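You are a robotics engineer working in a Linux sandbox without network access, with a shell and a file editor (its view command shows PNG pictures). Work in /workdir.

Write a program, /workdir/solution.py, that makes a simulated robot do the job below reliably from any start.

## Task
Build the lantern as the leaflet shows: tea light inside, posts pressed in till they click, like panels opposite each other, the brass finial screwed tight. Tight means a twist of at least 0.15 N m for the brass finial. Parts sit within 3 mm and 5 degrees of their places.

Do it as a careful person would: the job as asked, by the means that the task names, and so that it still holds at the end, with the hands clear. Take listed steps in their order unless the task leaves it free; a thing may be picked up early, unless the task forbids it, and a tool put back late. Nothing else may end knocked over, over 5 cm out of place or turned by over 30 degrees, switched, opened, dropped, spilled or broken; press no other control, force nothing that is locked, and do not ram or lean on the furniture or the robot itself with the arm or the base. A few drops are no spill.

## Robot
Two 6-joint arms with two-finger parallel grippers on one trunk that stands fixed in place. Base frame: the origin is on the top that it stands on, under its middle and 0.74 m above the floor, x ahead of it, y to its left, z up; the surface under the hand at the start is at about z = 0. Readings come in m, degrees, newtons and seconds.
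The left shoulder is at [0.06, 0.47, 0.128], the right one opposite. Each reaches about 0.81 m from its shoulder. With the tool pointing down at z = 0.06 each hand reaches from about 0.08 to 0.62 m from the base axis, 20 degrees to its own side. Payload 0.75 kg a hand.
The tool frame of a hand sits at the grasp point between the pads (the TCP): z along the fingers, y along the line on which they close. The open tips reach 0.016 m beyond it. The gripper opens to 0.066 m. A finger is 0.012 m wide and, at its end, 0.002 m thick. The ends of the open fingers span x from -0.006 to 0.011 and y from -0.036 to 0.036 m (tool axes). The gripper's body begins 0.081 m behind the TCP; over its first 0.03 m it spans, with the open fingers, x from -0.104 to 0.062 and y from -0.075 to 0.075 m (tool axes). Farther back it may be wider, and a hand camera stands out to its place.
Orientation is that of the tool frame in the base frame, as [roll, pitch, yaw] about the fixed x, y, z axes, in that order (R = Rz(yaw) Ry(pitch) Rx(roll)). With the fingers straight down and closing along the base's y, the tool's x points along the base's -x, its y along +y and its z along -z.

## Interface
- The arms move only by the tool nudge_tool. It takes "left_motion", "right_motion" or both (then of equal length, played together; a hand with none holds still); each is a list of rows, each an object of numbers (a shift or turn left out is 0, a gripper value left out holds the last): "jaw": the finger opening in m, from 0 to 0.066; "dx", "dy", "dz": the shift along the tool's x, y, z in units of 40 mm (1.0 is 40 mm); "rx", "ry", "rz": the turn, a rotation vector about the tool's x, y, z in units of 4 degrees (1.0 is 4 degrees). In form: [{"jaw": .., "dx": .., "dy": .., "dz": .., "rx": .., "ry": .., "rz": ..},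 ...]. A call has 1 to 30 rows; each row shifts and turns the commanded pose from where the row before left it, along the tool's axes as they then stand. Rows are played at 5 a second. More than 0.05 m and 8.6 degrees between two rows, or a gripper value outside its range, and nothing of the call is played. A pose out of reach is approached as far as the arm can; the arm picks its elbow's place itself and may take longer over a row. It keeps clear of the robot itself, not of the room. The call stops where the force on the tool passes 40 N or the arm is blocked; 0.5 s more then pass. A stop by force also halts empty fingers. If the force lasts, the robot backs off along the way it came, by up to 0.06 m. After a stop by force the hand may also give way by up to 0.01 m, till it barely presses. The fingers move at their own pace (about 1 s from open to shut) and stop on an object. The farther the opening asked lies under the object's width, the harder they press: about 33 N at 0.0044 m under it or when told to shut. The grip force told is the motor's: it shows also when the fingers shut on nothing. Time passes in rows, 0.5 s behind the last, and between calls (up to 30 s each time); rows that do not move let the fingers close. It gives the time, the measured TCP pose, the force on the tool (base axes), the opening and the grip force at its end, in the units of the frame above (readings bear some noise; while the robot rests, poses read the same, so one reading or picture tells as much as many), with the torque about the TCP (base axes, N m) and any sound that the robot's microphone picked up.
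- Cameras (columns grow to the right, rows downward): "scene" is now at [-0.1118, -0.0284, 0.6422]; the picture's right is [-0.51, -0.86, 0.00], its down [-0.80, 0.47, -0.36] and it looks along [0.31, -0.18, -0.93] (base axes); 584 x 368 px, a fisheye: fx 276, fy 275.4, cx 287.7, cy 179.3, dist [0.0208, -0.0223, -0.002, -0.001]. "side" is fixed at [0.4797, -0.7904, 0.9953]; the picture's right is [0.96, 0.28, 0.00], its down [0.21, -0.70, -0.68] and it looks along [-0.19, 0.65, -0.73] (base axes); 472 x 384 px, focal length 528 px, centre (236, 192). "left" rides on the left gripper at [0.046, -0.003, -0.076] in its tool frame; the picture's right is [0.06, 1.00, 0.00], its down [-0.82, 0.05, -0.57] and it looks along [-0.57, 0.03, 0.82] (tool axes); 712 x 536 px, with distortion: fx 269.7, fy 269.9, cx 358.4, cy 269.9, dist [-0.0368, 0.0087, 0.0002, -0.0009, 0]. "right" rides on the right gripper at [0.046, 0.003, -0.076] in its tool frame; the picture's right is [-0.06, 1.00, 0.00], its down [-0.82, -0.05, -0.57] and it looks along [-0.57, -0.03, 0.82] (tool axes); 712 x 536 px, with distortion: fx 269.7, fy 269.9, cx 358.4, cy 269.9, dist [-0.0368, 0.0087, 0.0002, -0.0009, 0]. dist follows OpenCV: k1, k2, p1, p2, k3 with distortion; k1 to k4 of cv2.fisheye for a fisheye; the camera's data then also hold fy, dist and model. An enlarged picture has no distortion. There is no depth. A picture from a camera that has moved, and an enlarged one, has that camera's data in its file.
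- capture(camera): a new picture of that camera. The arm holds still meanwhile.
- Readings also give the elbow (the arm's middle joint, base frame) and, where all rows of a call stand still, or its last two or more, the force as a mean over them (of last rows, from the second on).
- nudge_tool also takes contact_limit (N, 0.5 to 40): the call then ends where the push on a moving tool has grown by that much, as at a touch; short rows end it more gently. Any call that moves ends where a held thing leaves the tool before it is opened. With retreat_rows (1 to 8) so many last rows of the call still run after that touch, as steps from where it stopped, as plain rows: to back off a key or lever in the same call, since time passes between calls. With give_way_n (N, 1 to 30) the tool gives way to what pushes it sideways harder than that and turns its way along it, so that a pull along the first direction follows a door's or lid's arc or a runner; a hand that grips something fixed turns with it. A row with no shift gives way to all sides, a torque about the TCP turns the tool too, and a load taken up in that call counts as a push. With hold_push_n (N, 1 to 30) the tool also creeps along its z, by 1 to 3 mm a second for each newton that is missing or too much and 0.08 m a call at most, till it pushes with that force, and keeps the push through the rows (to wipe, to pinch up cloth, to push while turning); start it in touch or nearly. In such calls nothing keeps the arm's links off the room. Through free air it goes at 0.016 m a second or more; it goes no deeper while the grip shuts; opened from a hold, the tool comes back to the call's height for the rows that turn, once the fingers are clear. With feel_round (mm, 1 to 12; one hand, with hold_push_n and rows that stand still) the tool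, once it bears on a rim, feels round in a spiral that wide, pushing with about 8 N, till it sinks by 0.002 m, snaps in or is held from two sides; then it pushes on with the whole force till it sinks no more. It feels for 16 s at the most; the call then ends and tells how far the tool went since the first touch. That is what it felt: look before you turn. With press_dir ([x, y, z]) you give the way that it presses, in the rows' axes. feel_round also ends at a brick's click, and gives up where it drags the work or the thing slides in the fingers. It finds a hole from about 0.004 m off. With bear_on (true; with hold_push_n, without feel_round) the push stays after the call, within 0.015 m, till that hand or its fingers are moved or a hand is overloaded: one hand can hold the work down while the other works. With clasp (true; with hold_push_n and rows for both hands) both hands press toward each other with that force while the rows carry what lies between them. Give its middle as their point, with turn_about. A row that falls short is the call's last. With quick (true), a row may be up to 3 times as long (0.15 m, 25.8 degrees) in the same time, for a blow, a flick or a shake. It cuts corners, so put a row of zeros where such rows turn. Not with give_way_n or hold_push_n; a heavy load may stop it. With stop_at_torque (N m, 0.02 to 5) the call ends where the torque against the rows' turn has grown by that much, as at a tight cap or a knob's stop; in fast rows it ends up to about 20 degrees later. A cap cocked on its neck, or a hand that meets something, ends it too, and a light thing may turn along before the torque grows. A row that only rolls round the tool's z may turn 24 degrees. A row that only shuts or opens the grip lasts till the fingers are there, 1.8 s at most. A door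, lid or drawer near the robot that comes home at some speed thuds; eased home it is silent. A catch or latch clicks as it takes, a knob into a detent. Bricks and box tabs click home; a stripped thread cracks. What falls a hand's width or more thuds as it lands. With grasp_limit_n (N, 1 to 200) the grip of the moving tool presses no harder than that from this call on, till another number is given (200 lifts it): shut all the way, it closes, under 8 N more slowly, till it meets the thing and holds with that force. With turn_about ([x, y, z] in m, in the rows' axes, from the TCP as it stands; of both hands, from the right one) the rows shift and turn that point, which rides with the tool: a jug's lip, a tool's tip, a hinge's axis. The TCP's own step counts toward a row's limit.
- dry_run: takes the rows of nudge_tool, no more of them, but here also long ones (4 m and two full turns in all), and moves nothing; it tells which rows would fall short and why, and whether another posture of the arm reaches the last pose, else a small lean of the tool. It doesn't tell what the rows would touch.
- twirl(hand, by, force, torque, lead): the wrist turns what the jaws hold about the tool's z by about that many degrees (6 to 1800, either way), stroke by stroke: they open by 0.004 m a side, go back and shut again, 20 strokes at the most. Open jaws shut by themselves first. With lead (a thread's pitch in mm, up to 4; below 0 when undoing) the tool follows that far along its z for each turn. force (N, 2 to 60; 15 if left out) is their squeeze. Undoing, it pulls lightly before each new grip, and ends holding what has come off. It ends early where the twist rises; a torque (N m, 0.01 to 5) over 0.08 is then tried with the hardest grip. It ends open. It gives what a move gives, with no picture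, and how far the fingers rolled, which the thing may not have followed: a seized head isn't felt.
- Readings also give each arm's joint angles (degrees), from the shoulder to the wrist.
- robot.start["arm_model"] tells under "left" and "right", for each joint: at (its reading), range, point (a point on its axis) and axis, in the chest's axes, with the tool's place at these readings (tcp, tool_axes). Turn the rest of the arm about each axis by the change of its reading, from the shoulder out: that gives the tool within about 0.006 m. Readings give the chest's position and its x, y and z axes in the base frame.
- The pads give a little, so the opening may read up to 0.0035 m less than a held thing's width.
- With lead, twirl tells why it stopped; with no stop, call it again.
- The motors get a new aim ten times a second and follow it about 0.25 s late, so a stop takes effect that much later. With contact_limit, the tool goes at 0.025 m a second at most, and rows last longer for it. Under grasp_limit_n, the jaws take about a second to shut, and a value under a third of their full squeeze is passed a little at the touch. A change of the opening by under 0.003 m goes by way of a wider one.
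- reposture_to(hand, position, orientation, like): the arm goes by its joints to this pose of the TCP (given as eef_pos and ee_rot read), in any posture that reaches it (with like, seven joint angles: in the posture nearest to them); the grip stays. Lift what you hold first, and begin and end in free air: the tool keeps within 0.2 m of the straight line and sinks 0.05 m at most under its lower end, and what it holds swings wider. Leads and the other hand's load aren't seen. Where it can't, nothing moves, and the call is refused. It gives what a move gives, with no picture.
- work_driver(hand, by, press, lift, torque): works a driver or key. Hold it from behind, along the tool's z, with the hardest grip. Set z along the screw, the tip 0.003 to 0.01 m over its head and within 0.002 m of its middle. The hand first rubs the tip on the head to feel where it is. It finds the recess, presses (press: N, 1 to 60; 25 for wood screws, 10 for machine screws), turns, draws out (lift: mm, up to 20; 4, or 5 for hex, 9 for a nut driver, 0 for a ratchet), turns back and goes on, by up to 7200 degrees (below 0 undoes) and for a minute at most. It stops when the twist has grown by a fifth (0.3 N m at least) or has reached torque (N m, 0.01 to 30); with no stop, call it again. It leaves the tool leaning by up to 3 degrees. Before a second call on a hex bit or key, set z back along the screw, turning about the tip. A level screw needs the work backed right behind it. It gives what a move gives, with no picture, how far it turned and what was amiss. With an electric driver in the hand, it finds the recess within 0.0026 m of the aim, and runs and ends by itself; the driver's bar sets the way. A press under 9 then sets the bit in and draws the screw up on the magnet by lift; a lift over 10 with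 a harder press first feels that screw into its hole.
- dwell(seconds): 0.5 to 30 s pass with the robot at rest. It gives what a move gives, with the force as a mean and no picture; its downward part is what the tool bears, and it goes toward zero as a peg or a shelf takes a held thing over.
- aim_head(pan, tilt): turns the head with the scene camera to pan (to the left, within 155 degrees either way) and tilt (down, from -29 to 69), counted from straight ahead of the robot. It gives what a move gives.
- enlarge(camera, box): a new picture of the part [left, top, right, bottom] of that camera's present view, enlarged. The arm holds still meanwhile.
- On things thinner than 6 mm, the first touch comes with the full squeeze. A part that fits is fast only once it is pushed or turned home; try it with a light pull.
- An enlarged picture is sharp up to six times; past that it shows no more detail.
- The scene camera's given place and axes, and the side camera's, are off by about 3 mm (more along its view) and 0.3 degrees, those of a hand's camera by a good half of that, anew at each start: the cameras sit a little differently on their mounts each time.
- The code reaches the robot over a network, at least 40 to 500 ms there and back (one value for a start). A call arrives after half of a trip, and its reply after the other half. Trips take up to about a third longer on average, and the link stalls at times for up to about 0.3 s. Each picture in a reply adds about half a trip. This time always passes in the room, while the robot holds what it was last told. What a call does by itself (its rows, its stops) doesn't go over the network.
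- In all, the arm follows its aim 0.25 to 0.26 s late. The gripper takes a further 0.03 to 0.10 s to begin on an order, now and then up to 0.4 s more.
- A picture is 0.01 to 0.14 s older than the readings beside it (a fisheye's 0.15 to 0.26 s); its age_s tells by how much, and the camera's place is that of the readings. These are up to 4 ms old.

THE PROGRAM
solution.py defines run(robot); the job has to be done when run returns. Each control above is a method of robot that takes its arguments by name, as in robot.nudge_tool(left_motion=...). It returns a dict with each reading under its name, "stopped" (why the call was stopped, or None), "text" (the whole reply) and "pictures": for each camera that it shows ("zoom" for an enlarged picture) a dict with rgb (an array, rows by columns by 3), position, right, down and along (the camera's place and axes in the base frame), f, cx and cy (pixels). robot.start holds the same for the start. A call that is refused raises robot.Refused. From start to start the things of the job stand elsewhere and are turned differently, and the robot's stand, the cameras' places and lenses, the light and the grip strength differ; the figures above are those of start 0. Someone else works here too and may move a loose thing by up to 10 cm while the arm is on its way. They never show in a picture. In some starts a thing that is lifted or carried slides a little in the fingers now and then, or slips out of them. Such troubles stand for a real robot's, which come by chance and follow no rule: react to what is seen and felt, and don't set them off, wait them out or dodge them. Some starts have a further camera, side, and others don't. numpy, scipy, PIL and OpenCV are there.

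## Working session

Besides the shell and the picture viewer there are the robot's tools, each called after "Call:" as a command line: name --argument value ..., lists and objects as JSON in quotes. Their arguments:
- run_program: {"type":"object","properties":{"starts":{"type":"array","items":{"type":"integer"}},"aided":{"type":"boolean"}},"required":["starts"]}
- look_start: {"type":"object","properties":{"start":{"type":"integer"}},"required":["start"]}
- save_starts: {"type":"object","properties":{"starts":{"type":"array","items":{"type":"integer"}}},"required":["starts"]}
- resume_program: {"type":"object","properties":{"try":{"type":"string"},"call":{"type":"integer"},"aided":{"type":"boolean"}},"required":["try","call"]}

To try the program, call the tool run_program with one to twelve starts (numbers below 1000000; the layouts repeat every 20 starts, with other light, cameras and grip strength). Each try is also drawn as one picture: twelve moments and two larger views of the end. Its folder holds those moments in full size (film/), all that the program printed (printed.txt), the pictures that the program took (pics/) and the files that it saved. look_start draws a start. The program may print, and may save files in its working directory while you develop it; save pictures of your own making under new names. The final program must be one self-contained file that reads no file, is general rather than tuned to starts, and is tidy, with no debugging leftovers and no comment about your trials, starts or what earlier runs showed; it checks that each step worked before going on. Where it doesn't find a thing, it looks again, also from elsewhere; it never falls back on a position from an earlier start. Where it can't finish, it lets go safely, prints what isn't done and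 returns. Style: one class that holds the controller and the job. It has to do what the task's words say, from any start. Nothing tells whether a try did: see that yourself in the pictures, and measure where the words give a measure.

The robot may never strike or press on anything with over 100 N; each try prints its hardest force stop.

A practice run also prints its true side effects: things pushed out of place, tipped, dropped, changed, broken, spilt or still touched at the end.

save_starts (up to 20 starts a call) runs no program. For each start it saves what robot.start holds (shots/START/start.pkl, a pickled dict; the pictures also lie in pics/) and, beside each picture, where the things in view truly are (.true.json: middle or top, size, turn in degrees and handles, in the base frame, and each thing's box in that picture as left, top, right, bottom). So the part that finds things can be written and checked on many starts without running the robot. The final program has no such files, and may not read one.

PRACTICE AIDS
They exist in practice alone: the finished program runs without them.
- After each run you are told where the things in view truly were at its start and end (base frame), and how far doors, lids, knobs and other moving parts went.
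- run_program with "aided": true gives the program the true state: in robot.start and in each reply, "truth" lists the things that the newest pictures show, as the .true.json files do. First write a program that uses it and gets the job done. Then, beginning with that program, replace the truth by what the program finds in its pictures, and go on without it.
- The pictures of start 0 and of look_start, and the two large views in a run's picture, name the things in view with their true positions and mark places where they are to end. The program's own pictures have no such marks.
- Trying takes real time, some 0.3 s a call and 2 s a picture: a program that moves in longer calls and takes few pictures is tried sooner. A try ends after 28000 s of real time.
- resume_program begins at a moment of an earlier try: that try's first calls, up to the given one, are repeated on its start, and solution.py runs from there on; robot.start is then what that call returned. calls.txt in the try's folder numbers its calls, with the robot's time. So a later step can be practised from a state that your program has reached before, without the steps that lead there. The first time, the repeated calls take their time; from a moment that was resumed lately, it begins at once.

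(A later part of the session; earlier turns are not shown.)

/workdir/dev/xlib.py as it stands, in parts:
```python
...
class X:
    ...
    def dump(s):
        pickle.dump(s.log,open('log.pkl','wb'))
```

View /workdir/out/a.png

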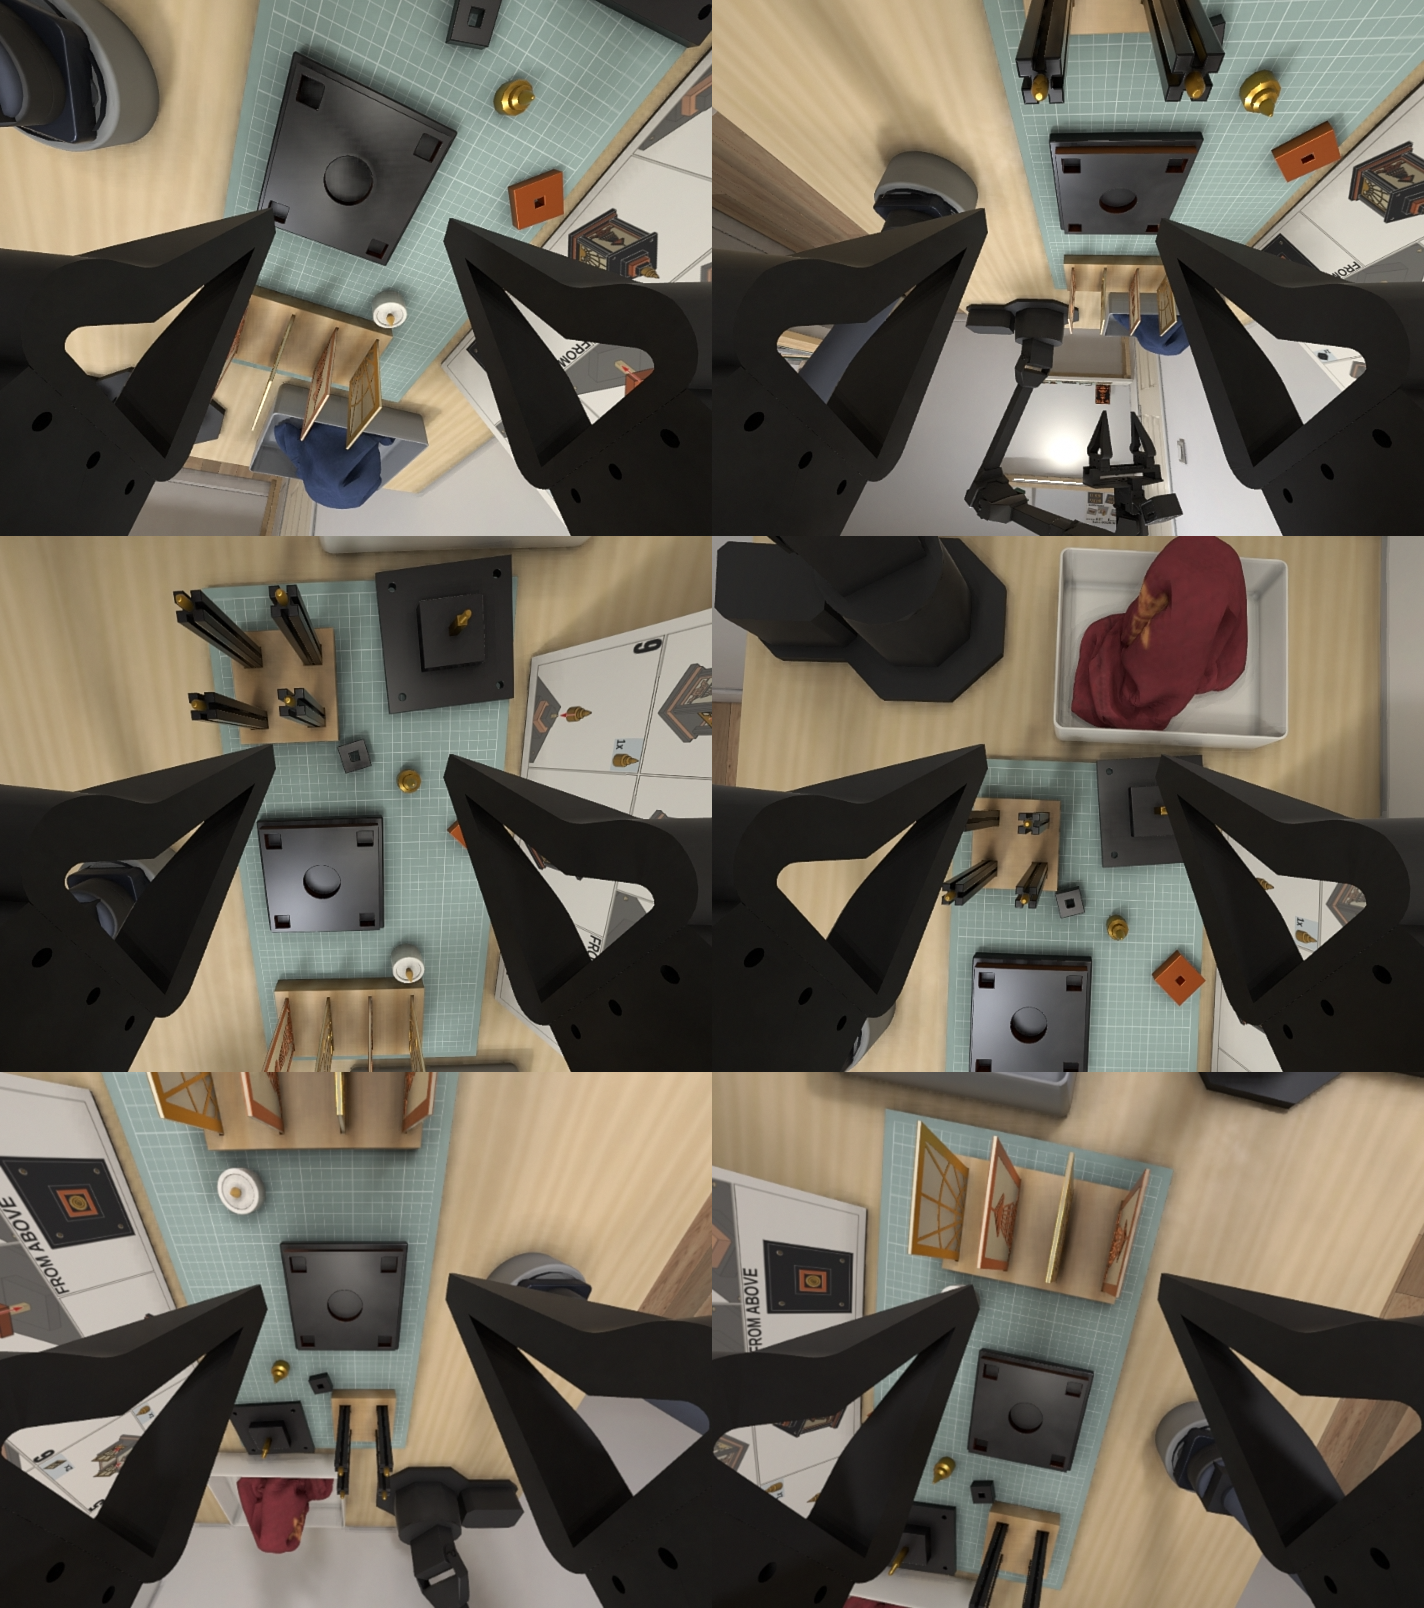

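```bash
cd /workdir; cat > dev/geo.py <<'E'
import numpy as np, cv2, json, pickle
from scipy.spatial.transform import Rotation as Rot
class Cam:
    def __init__(s,p):
        s.rgb=p.get('rgb'); s.f=p['f']; s.fy=p.get('fy',p['f']); s.cx=p['cx']; s.cy=p['cy']
        s.dist=np.array(p.get('dist',[0,0,0,0,0]),float); s.model=p.get('model','pin')
        R=np.array([p['right'],p['down'],p['along']],float).T; u,_,v=np.linalg.svd(R)
        s.T=np.eye(4); s.T[:3,:3]=u@v; s.T[:3,3]=p['position']
    def pc(s,c):
        z=np.maximum(c[...,2],1e-4); x=c[...,0]/z; y=c[...,1]/z; k=s.dist
        if s.model=='fisheye':
            r=np.hypot(c[...,0],c[...,1])+1e-12; t=np.arctan2(r,c[...,2]); t2=t*t
            d=t*(1+t2*(k[0]+t2*(k[1]+t2*(k[2]+t2*k[3]))))/r; x=c[...,0]*d; y=c[...,1]*d
        elif s.model=='radial':
            r2=np.minimum(x*x+y*y,4); g=1+r2*(k[0]+r2*(k[1]+r2*k[4]))
            x,y=x*g+2*k[2]*x*y+k[3]*(r2+2*x*x),y*g+k[2]*(r2+2*y*y)+2*k[3]*x*y
        return np.stack([s.f*x+s.cx,s.fy*y+s.cy],-1)
    def proj(s,X,T=None):
        T=s.T if T is None else T
        return s.pc((np.asarray(X,float)-T[:3,3])@T[:3,:3])
def loadpic(path):
    p=json.load(open(path+'.json')); p['rgb']=cv2.imread(path+'.png')[...,::-1].copy(); return p
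def ortho(cam,x0,x1,y0,y1,z,res,T=None):
    xs=np.arange(x1,x0,-res); ys=np.arange(y1,y0,-res)
    X=np.stack([*np.meshgrid(xs,ys,indexing='ij'),np.full((len(xs),len(ys)),z)],-1)
    uv=cam.proj(X,T).astype(np.float32)
    return cv2.remap(cam.rgb,uv[...,0],uv[...,1],cv2.INTER_CUBIC)
E
python3 -c "
import sys; sys.path.insert(0,'dev')
from geo import *
out=None
for i in (7,8,10,11,12,9):
    c=Cam(loadpic(f'runs/003_start1/pics/{i:03d}_zoom'))
    o=ortho(c,0.215-0.12,0.215+0.22,0.005-0.32,0.005+0.32,0.009,0.0004)
    out=o if out is None else np.where(o.sum(-1,keepdims=True)>0,o,out)
for k in range(-30,31,5):
    u=int((0.32-k/100)/0.0004); cv2.line(out,(u,0),(u,15),(255,0,0),1); cv2.putText(out,str(k),(u,25),0,0.4,(255,0,0))
for k in range(-10,21,5):
    v=int((0.22-k/100)/0.0004); cv2.line(out,(0,v),(15,v),(255,0,0),1); cv2.putText(out,str(k),(15,v),0,0.4,(255,0,0))
cv2.imwrite('out/a.png',out[...,::-1])
"
```

```text
(no output)
```

View /workdir/out/a.png

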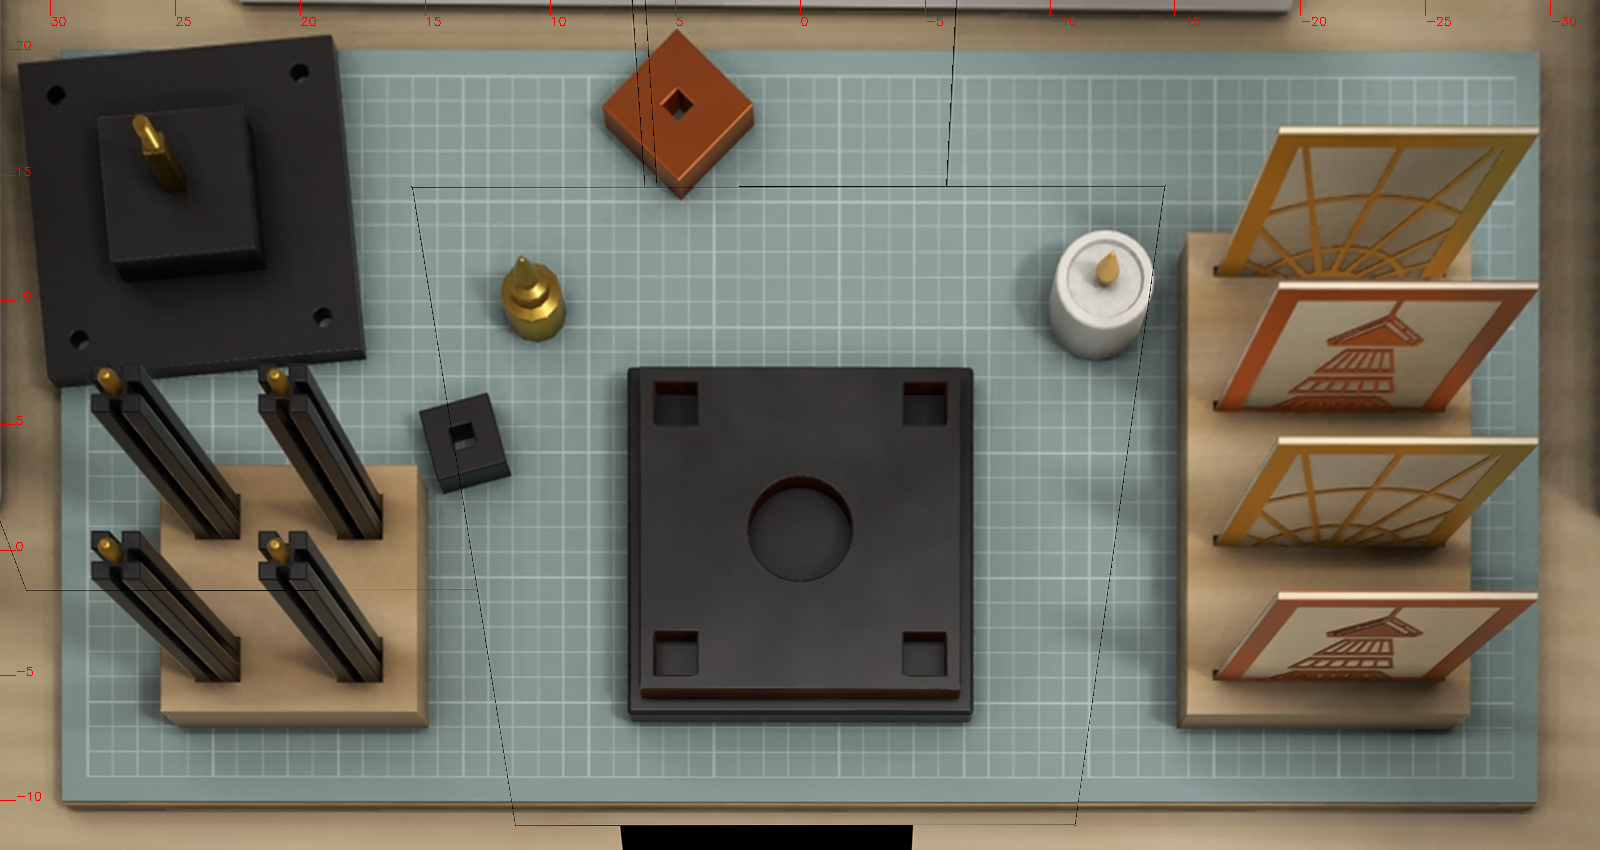

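```bash
cd /workdir; python3 -c "
import pickle,cv2,numpy as np
ims=[]
for s in range(20):
    d=pickle.load(open(f'shots/{s}/start.pkl','rb'))
    ims.append(d['pictures']['left']['rgb'][:268,100:550])
    print(s,[(c,p['f'],p['cx'],p['cy']) for c,p in d['pictures'].items()][:3])
cv2.imwrite('out/a.png',np.vstack([np.hstack(ims[r*4:r*4+4]) for r in range(5)])[...,::-1])
"
```

```text
0 [('scene', 276.0, 287.7, 179.3), ('right', 269.7, 358.4, 269.9), ('left', 269.7, 358.4, 269.9)]
1 [('scene', 276.0, 287.7, 179.3), ('right', 269.7, 358.4, 269.9), ('left', 269.7, 358.4, 269.9)]
2 [('scene', 276.0, 287.7, 179.3), ('right', 269.7, 358.4, 269.9), ('left', 269.7, 358.4, 269.9)]
3 [('scene', 276.0, 287.7, 179.3), ('right', 269.7, 358.4, 269.9), ('left', 269.7, 358.4, 269.9)]
4 [('scene', 276.0, 287.7, 179.3), ('right', 269.7, 358.4, 269.9), ('left', 269.7, 358.4, 269.9)]
5 [('scene', 276.0, 287.7, 179.3), ('right', 269.7, 358.4, 269.9), ('left', 269.7, 358.4, 269.9)]
6 [('scene', 276.0, 287.7, 179.3), ('right', 269.7, 358.4, 269.9), ('left', 269.7, 358.4, 269.9)]
7 [('scene', 276.0, 287.7, 179.3), ('right', 269.7, 358.4, 269.9), ('left', 269.7, 358.4, 269.9)]
8 [('scene', 276.0, 287.7, 179.3), ('right', 269.7, 358.4, 269.9), ('left', 269.7, 358.4, 269.9)]
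9 [('scene', 276.0, 287.7, 179.3), ('right', 269.7, 358.4, 269.9), ('left', 269.7, 358.4, 269.9)]
10 [('scene', 276.0, 287.7, 179.3), ('right', 269.7, 358.4, 269.9), ('left', 269.7, 358.4, 269.9)]
11 [('scene', 276.0, 287.7, 179.3), ('right', 269.7, 358.4, 269.9), ('left', 269.7, 358.4, 269.9)]
12 [('scene', 276.0, 287.7, 179.3), ('right', 269.7, 358.4, 269.9), ('left', 269.7, 358.4, 269.9)]
13 [('scene', 276.0, 287.7, 179.3), ('right', 269.7, 358.4, 269.9), ('left', 269.7, 358.4, 269.9)]
14 [('scene', 276.0, 287.7, 179.3), ('right', 269.7, 358.4, 269.9), ('left', 269.7, 358.4, 269.9)]
15 [('scene', 276.0, 287.7, 179.3), ('right', 269.7, 358.4, 269.9), ('left', 269.7, 358.4, 269.9)]
16 [('scene', 276.0, 287.7, 179.3), ('right', 269.7, 358.4, 269.9), ('left', 269.7, 358.4, 269.9)]
17 [('scene', 276.0, 287.7, 179.3), ('right', 269.7, 358.4, 269.9), ('left', 269.7, 358.4, 269.9)]
18 [('scene', 276.0, 287.7, 179.3), ('right', 269.7, 358.4, 269.9), ('left', 269.7, 358.4, 269.9)]
19 [('scene', 276.0, 287.7, 179.3), ('right', 269.7, 358.4, 269.9), ('left', 269.7, 358.4, 269.9)]
```

View /workdir/out/a.png

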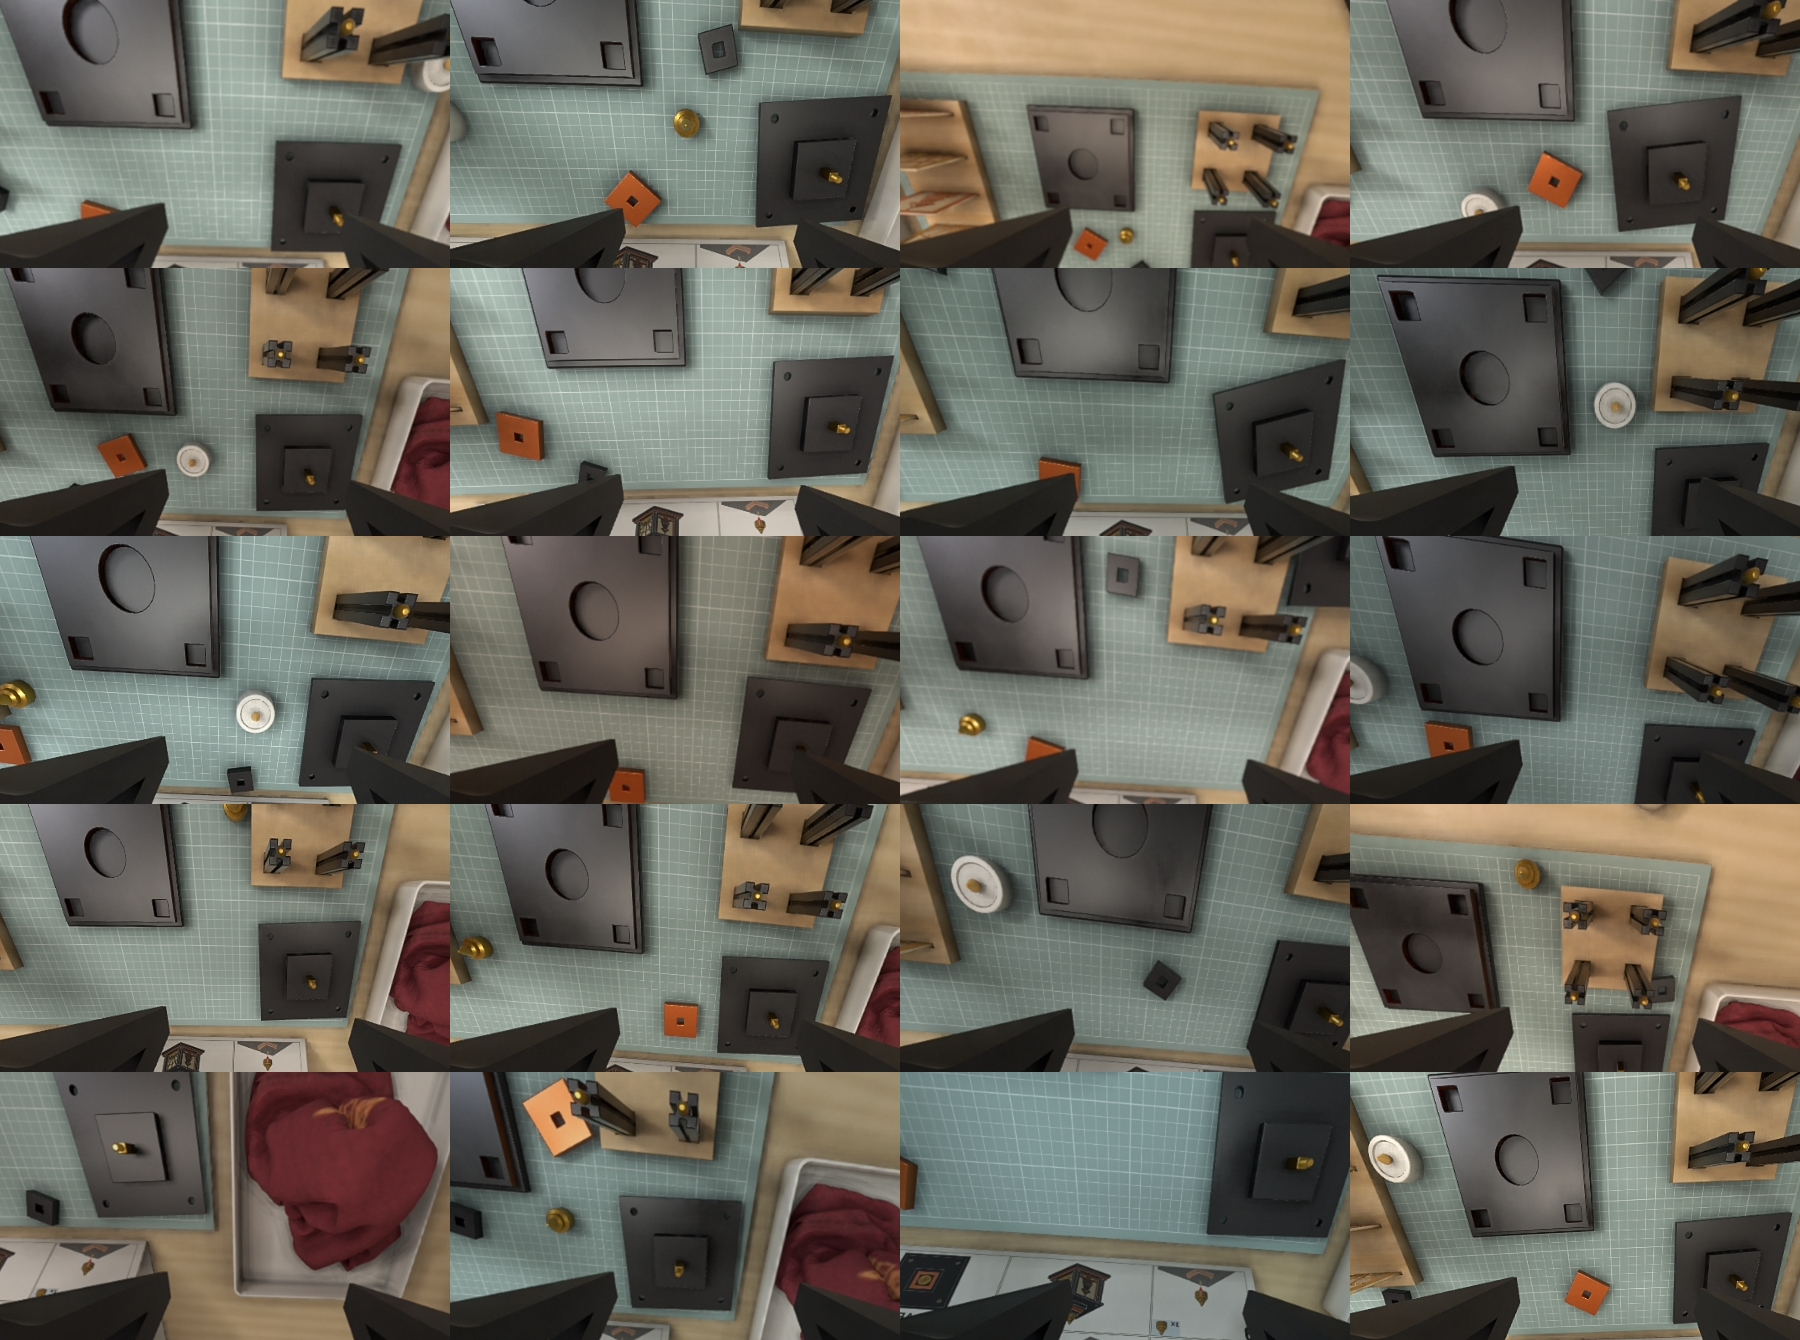

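```bash
cd /workdir; cat > dev/loc.py <<'E'
from geo import *
MAT=0.009
def unproj(s,uv):
    uv=np.asarray(uv,float); x=(uv[...,0]-s.cx)/s.f; y=(uv[...,1]-s.cy)/s.fy; k=s.dist
    if s.model=='fisheye':
        r=np.hypot(x,y)+1e-12; t=r.copy()
        for _ in range(6):
            t2=t*t; t=r/(1+t2*(k[0]+t2*(k[1]+t2*(k[2]+t2*k[3]))))
        return np.stack([x/r*np.sin(t),y/r*np.sin(t),np.cos(t)],-1)
    if s.model=='radial':
        a,b=x,y
        for _ in range(6):
            r2=x*x+y*y; g=1+r2*(k[0]+r2*(k[1]+r2*k[4]))
            x,y=(a-2*k[2]*x*y-k[3]*(r2+2*x*x))/g,(b-k[2]*(r2+2*y*y)-2*k[3]*x*y)/g
    d=np.stack([x,y,np.ones_like(x)],-1); return d/np.linalg.norm(d,axis=-1,keepdims=True)
Cam.ray=unproj
BLOCKS=[(-0.068,0.068,-0.068,0.068,0.025),(-0.072,0.027,0.149,0.246,0.029),(-0.072,0.114,-0.259,-0.151,0.029)]
def free(P,eye,m=0.):
    f=(P[...,0]>-0.1+m)&(P[...,0]<0.2-m)&(abs(P[...,1])<0.295-m)
    for x0,x1,y0,y1,z in BLOCKS:
        for t in (0,(z-MAT)/(eye[2]-MAT)):
            x=P[...,0]+(eye[0]-P[...,0])*t; y=P[...,1]+(eye[1]-P[...,1])*t
            f&=~((x>x0-m)&(x<x1+m)&(y>y0-m)&(y<y1+m))
    return f
def hit(T,rays,z=MAT):
    d=rays@T[:3,:3].T; t=(z-T[2,3])/np.minimum(d[...,2],-1e-3)
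    return T[:3,3]+d*t[...,None],t
def locate(cam,T,dbg=False):
    T=T.copy(); H,W=cam.rgb.shape[:2]
    img=np.log(cam.rgb.astype(np.float32)+8)
    g=np.stack(np.meshgrid(np.arange(2,W,4),np.arange(2,H,4)),-1); rays=cam.ray(g)
    P,t=hit(T,rays); sm=cv2.GaussianBlur(img,(0,0),1.5)
    gr=sm[...,1]-sm[...,0]; lum=sm[...,1]
    ok=free(P,T[:3,3],0.005)&(lum[2::4,2::4]>np.log(70))
    if ok.sum()<50: return None
    top=np.percentile(gr[2::4,2::4][ok],70); l0=np.median(lum[2::4,2::4][ok&(gr[2::4,2::4]>top-0.03)])
    mat=((gr>top-0.06)&(lum>l0-0.5)).astype(np.uint8)
    cell=cam.f*0.01/np.median(t[ok]); sig=max(1.0,cell/14)
    mat=cv2.morphologyEx(mat,cv2.MORPH_CLOSE,np.ones((int(3*sig)|1,)*2,np.uint8))
    inner=cv2.erode(mat,np.ones((int(6*sig)|1,)*2,np.uint8))
    G=cv2.GaussianBlur(img.mean(-1),(0,0),sig)
    d=lambda a,b,k: cv2.Sobel(G,cv2.CV_32F,a,b,ksize=3)/k
    v,u=np.nonzero(inner)
    gx,gy,xx,yy,xy=[a[v,u] for a in (d(1,0,8),d(0,1,8),d(2,0,4),d(0,2,4),d(1,1,4))]
    root=np.hypot((xx-yy)/2,xy); lam=(xx+yy)/2-root; an=0.5*np.arctan2(-2*xy,yy-xx); nx,ny=np.cos(an),np.sin(an)
    s=-(gx*nx+gy*ny)/np.minimum(lam,-1e-9)
    k=(lam*sig**2<-0.006)&(np.maximum(abs(s*nx),abs(s*ny))<0.55)&(root>-0.3*lam)
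    if k.sum()<150: return None
    uv=np.stack([u+s*nx,v+s*ny],-1)[k]; tang=np.stack([-ny,nx],-1)[k]; st=-lam[k]*sig**2
    if len(uv)>6000:
        j=np.random.default_rng(0).choice(len(uv),6000,replace=False); uv,tang,st=uv[j],tang[j],st[j]
    r=cam.ray(uv); n=np.cross(r,cam.ray(uv+tang)); n/=np.linalg.norm(n,axis=1,keepdims=True)
    w0=np.minimum(st/np.median(st),2.)
    R=T[:3,:3]
    for c in (0.2,0.12,0.08,0.06,0.06):
        N=n@R.T; fam=(abs(N[:,1])<abs(N[:,0])).astype(int)   # axis along which the line runs
        E=np.eye(3)[fam]; e=(N*E).sum(1); J=np.cross(N,E); w=w0/(1+(e/c)**2)**2
        R=Rot.from_rotvec(-np.linalg.solve(J.T@(J*w[:,None])+np.eye(3)*0.5,J.T@(w*e))).as_matrix()@R
    T[:3,:3]=R
    k=abs(e)<0.2; r,fam,w0,uv,st=r[k],fam[k],w0[k],uv[k],st[k]; ax=1-fam; i=np.arange(len(r)); off=np.array([0.,0.005])[ax]
    D=r@R.T; a=D[i,ax]/np.maximum(-D[:,2],0.05)
    P,t=hit(T,r); cen=np.median(P,0); dist=np.linalg.norm(P-cen,axis=1)
    cen=P[np.argmin(dist)]; dist=np.linalg.norm(P-cen,axis=1); scale=np.percentile(dist,40)
    wl=w0*np.exp(-0.5*(dist/scale)**2)
    hs=T[2,3]-MAT+np.arange(-0.025,0.0251,0.001)
    Z=np.exp(2j*np.pi*hs[:,None]*a/0.01)*wl; Z=np.stack([Z[:,ax==j].sum(1) for j in (0,1)],1)
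    b=np.argmax(abs(Z).sum(1)); T[2,3]=hs[b]+MAT
    wrap=lambda x:(x+0.005)%0.01-0.005
    T[:2,3]+=wrap(np.array([0,0.005])-np.angle(Z[b])/2/np.pi*0.01-T[:2,3])
    for grow,c in ((1,0.002),(1.3,0.0015),(2,0.001),(3,0.001),(10,0.0006),(10,0.0004),(10,0.0004)):
        D=r@T[:3,:3].T; P,t=hit(T,r); e=wrap(P[i,ax]-off)
        Gd=np.eye(3)[ax]; Gd[:,2]=-D[i,ax]/np.minimum(D[:,2],-0.05)
        J=np.hstack([Gd,np.cross(D*t[:,None],Gd)]); sc=np.linalg.norm(Gd,axis=1)*t; sc/=np.median(sc)
        w=w0*np.exp(-0.5*(dist/scale/grow)**2)/(1+(e/c/sc)**2)**2/sc**2
        A=J.T@(J*w[:,None]); x=-np.linalg.solve(A+np.diag([1e-2]*3+[1e-3]*3),J.T@(w*e))
        T[:3,3]+=x[:3]; T[:3,:3]=Rot.from_rotvec(x[3:]).as_matrix()@T[:3,:3]
    inl=abs(e)<0.0007*sc
    Q,tq=hit(T,rays[cv2.erode(mat,np.ones((3,3),np.uint8))[2::4,2::4]>0]); Q=Q[free(Q,[0,0,1],-0.05)]
    sh=np.array([(i_,j_,0) for i_ in range(-3,4) for j_ in range(-3,4)])*0.01
    Q=Q[::max(1,len(Q)//2500)]
    cost=np.array([1-free(Q+s_,T[:3,3]+s_).mean() for s_ in sh])
    o=np.argsort(cost); T[:3,3]+=sh[o[0]]
    cov=np.linalg.inv(A)*np.average(e**2/sc**2,weights=w)
    return T,dict(n=len(r),inl=round(inl.mean(),2),cost=np.round(cost[o[:2]],3),sh=sh[o[0]],sd=np.round(np.sqrt(np.diag(cov))*[1e3,1e3,1e3,57,57,57],3),uv=uv[inl])
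E
cat > dev/t1.py <<'E'
import sys,time; sys.path.insert(0,'dev')
from loc import *
L=pickle.load(open('runs/004_start1/log.pkl','rb'))
base=np.array([0.215,0.005,0]); out=[]
for l in L:
    if l['name']!='capture': continue
    h=l['kw']['camera']; c=Cam(l['r']['pictures'][h]); T0=c.T.copy(); T0[:3,3]-=base
    t=time.time(); r=locate(c,T0); t=time.time()-t
    if r is None: print(h,None); continue
    T,i=r; i.pop('uv')
    print(h[0],np.round((T[:3,3]-T0[:3,3])*1000,1),np.round(np.degrees(Rot.from_matrix(T[:3,:3]@T0[:3,:3].T).as_rotvec()),2),*i.values(),round(t,2))
    T[:3,3]+=base
    out.append(dict(h=h,T=T,T0=c.T,state=l['state'],cmd=l['cmd'][h],info=i))
pickle.dump((out,L[0]['r']['arm_model']),open('out/k1.pkl','wb'))
E
python3 dev/t1.py
```

```text
l [5.3 6.1 2.6] [ 2.65  0.89 -1.05] 5701 0.97 [0.004 0.019] [0. 0. 0.] [0.028 0.022 0.014 0.004 0.006 0.002] 0.26
l [  6.2 -20.8   7.5] [11.2   1.95 -1.15] 5525 0.39 [0.093 0.109] [ 0.   -0.03  0.  ] [0.163 0.138 0.062 0.026 0.031 0.007] 0.16
l [3.2 6.7 2.4] [ 2.11  1.48 -1.12] 5431 0.98 [0.005 0.024] [0. 0. 0.] [0.02  0.018 0.017 0.005 0.004 0.002] 0.19
l [ 3.9  7.2 -0. ] [ 2.12  0.76 -1.57] 4999 0.95 [0.003 0.025] [ 0.01 -0.01  0.  ] [0.024 0.019 0.02  0.005 0.005 0.003] 0.19
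l [ 12.3 -25.2   3. ] [10.19  2.84  0.23] 5725 0.3 [0.135 0.157] [ 0.01 -0.03  0.  ] [0.151 0.094 0.044 0.017 0.029 0.007] 0.19
l [ 4.4 -1.6 10.3] [1.81 1.82 0.28] 5714 0.27 [0.036 0.056] [0.   0.01 0.  ] [0.227 0.131 0.054 0.022 0.039 0.016] 0.18
l [5.9 5.1 3.3] [ 2.08  1.75 -1.01] 5689 0.96 [0.    0.019] [0.01 0.   0.  ] [0.043 0.022 0.018 0.004 0.008 0.002] 0.2
l [  8.3 -10.1   0.5] [ 5.67  1.69 -1.2 ] 5685 0.54 [0.012 0.019] [ 0.01 -0.01  0.  ] [0.097 0.092 0.035 0.018 0.018 0.004] 0.19
l [2.7 6.5 0.8] [ 2.84  0.5  -0.82] 5472 0.96 [0.002 0.016] [0.   0.01 0.  ] [0.032 0.026 0.02  0.005 0.006 0.002] 0.18
l [ 21.5 -25.   23.7] [ 9.62  4.72 -2.55] 5365 0.26 [0.042 0.055] [ 0.03 -0.03  0.  ] [0.147 0.122 0.09  0.028 0.028 0.009] 0.18
l [23.3 -0.9  6.6] [ 1.78  4.36 -3.23] 5784 0.38 [0.025 0.027] [ 0.02 -0.01  0.  ] [0.134 0.072 0.06  0.012 0.021 0.01 ] 0.18
l [16.9  1.3 -0.5] [ 1.58  1.55 -3.29] 5785 0.27 [0.04  0.041] [0.02 0.   0.  ] [0.123 0.137 0.08  0.023 0.019 0.009] 0.17
l [ 7.8 -6.1  0.6] [ 7.72  1.35 -0.99] 5685 0.49 [0.065 0.107] [ 0.   -0.03  0.  ] [0.075 0.086 0.036 0.019 0.016 0.004] 0.19
l [4.8 5.9 3.2] [ 2.32  1.46 -1.07] 5653 0.98 [0.011 0.025] [0.   0.01 0.  ] [0.031 0.026 0.013 0.005 0.006 0.002] 0.19
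l [ 1.  20.2  0.4] [-0.14 -0.38 -0.36] 5415 0.38 [0.029 0.034] [0.   0.02 0.  ] [0.068 0.066 0.048 0.012 0.015 0.005] 0.17
l [18.  16.2  3.3] [ 0.97  3.68 -0.41] 5571 0.41 [0.016 0.032] [0.01 0.03 0.  ] [0.113 0.121 0.085 0.024 0.022 0.01 ] 0.17
l [3.7 3.7 5.6] [ 2.12  1.39 -1.16] 5562 0.94 [0.    0.013] [ 0.02 -0.01  0.  ] [0.042 0.026 0.019 0.004 0.007 0.002] 0.17
l [4.2 2.5 6.2] [2.66 1.64 0.32] 5282 0.94 [0.006 0.022] [0. 0. 0.] [0.045 0.04  0.026 0.007 0.008 0.002] 0.15
l [  8.6 -21.6  10. ] [ 7.8   2.2  -0.42] 5587 0.43 [0.045 0.08 ] [ 0.01 -0.03  0.  ] [0.148 0.117 0.052 0.023 0.028 0.008] 0.17
l [5.4 5.1 4.2] [ 2.35  1.58 -1.09] 5615 0.97 [0.004 0.018] [0.01 0.01 0.  ] [0.039 0.029 0.013 0.005 0.007 0.002] 0.18
l [ -2.2 -18.7  12.2] [ 7.81 -0.36 -1.34] 5608 0.37 [0.032 0.067] [ 0.   -0.03  0.  ] [0.127 0.152 0.092 0.032 0.024 0.01 ] 0.17
l [ 13.5 -15.2  11.5] [ 6.58  2.65 -1.67] 5194 0.53 [0.024 0.056] [ 0.03 -0.03  0.  ] [0.11  0.128 0.099 0.028 0.02  0.008] 0.16
l [-22.6   2.5  12.1] [ 2.8  -0.02  2.14] 5754 0.39 [0.034 0.046] [-0.02  0.    0.  ] [0.124 0.058 0.078 0.011 0.017 0.009] 0.18
l [4.4 1.9 7.1] [2.45 1.86 0.09] 5591 0.94 [0.006 0.017] [0.02 0.01 0.  ] [0.046 0.041 0.027 0.007 0.007 0.002] 0.16
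l [ 8.  15.1  5.3] [ 0.46  2.06 -0.61] 5744 0.46 [0.013 0.04 ] [0.02 0.02 0.  ] [0.155 0.104 0.043 0.018 0.027 0.006] 0.17
l [2.6 4.8 2.6] [ 2.13  1.39 -1.01] 5600 0.97 [0.003 0.013] [0.02 0.02 0.  ] [0.05  0.022 0.014 0.005 0.011 0.002] 0.17
r [ 7.2 12.4  8.7] [-4.31  0.01  0.84] 5226 0.35 [0.037 0.083] [0.01 0.01 0.  ] [0.162 0.079 0.088 0.014 0.03  0.009] 0.16
r [ 2.8 24.5 14.2] [-7.29  0.17 -1.12] 3521 0.34 [0.118 0.146] [0.01 0.03 0.  ] [0.13  0.152 0.102 0.033 0.026 0.016] 0.14
r [ 5.8 -1.   1.3] [-1.21 -0.19 -0.18] 5557 0.95 [0.001 0.067] [ 0.01 -0.01  0.  ] [0.027 0.02  0.016 0.004 0.005 0.002] 0.16
r [12.7 -6.2  3.4] [ 0.3   0.6  -0.16] 5081 0.57 [0.014 0.051] [ 0.02 -0.01  0.  ] [0.039 0.026 0.031 0.006 0.009 0.004] 0.16
r [22.3 -1.5  9.5] [-1.21  3.38 -0.78] 4232 0.31 [0.031 0.062] [0.02 0.   0.  ] [0.126 0.096 0.065 0.016 0.021 0.007] 0.14
r [ 1.9 -0.5  1.8] [-1.75 -0.69 -0.05] 5799 0.93 [0.    0.031] [ 0.01 -0.01  0.  ] [0.048 0.029 0.024 0.005 0.008 0.002] 0.16
r [-3.5 14.3  4.4] [-7.58 -1.06 -2.35] 5582 0.34 [0.091 0.109] [0.   0.03 0.  ] [0.18  0.151 0.071 0.027 0.034 0.01 ] 0.16
r [-6.   8.5  4. ] [-6.98 -1.97 -0.29] 5553 0.49 [0.142 0.184] [0.   0.03 0.  ] [0.1   0.085 0.051 0.016 0.018 0.004] 0.17
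r [ 17.5 -16.8  17.7] [1.59 5.96 0.29] 5462 0.43 [0.103 0.105] [ 0.03 -0.02  0.  ] [0.228 0.097 0.093 0.017 0.044 0.006] 0.17
r [-7.   0.7  7.3] [-0.94  0.38 -0.88] 5253 0.49 [0.15  0.169] [0.03 0.   0.  ] [0.321 0.139 0.202 0.025 0.072 0.009] 0.16
r [13.5  4.8  5.8] [-2.33  2.34 -1.08] 5339 0.32 [0.035 0.072] [0.01 0.   0.  ] [0.134 0.107 0.067 0.022 0.022 0.009] 0.16
r [-16.    2.8  -7.7] [-1.65 -1.75 -1.39] 3953 0.39 [0.029 0.048] [-0.02  0.01  0.  ] [0.115 0.077 0.069 0.013 0.02  0.008] 0.14
r [-4.5 26.5  1.4] [-6.58 -1.68 -0.23] 5727 0.45 [0.04  0.067] [0.   0.03 0.  ] [0.105 0.095 0.034 0.017 0.019 0.004] 0.17
r [-9.2  3.   6.5] [-9.61 -2.29 -0.53] 5543 0.4 [0.193 0.21 ] [0.01 0.03 0.  ] [0.154 0.134 0.05  0.024 0.027 0.005] 0.18
r [ 8.4 -6.5  0.5] [-0.04 -0.1  -0.38] 5479 0.65 [0.004 0.069] [ 0.02 -0.01  0.  ] [0.055 0.069 0.039 0.014 0.01  0.004] 0.17
r [-3.1 19.5 21.9] [-6.6  -0.92  1.19] 5460 0.3 [0.049 0.05 ] [0.   0.02 0.  ] [0.155 0.144 0.093 0.029 0.026 0.013] 0.17
r [ 1.8 25.6 23.6] [-8.69 -0.23 -1.46] 5574 0.26 [0.208 0.228] [0.01 0.03 0.  ] [0.165 0.099 0.07  0.015 0.027 0.008] 0.17
r [ 3.2 -0.8  0.1] [-1.93 -0.23  0.5 ] 5113 0.94 [0.    0.034] [0. 0. 0.] [0.047 0.032 0.021 0.006 0.008 0.002] 0.16
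r [  8.1 -10.    0.2] [ 0.65  0.35 -0.17] 5783 0.55 [0.022 0.039] [ 0.02 -0.01  0.  ] [0.076 0.057 0.046 0.013 0.017 0.004] 0.17
r [ 0.2 -0.4  2.8] [-1.55 -0.37 -0.64] 5676 0.95 [0.002 0.024] [0.   0.02 0.  ] [0.047 0.039 0.012 0.007 0.008 0.002] 0.17
r [29.3  8.  19. ] [-6.31  4.85  0.15] 5547 0.38 [0.066 0.068] [0.03 0.02 0.  ] [0.142 0.125 0.063 0.028 0.028 0.009] 0.17
r [4.  0.2 1.9] [-1.36  0.15  0.32] 5392 0.94 [0.    0.033] [0.   0.01 0.  ] [0.025 0.024 0.021 0.005 0.005 0.002] 0.16
r [-0.1 18.4  6. ] [-3.26 -0.81 -2.41] 5224 0.26 [0.053 0.071] [0.   0.02 0.  ] [0.155 0.111 0.096 0.019 0.028 0.01 ] 0.16
r [ 3.  -0.5  1.5] [-1.82 -0.59  0.39] 5798 0.96 [0.001 0.035] [0. 0. 0.] [0.036 0.024 0.024 0.005 0.007 0.002] 0.17
r [-4.1 33.9 24.6] [-11.99   0.71  -0.81] 5566 0.25 [0.299 0.321] [0.   0.03 0.  ] [0.175 0.145 0.05  0.023 0.03  0.008] 0.17
r [  1.4 -10.5   3.1] [-1.43 -0.6  -0.24] 5608 0.98 [0.019 0.037] [0.01 0.03 0.  ] [0.026 0.029 0.014 0.006 0.005 0.002] 0.19
```

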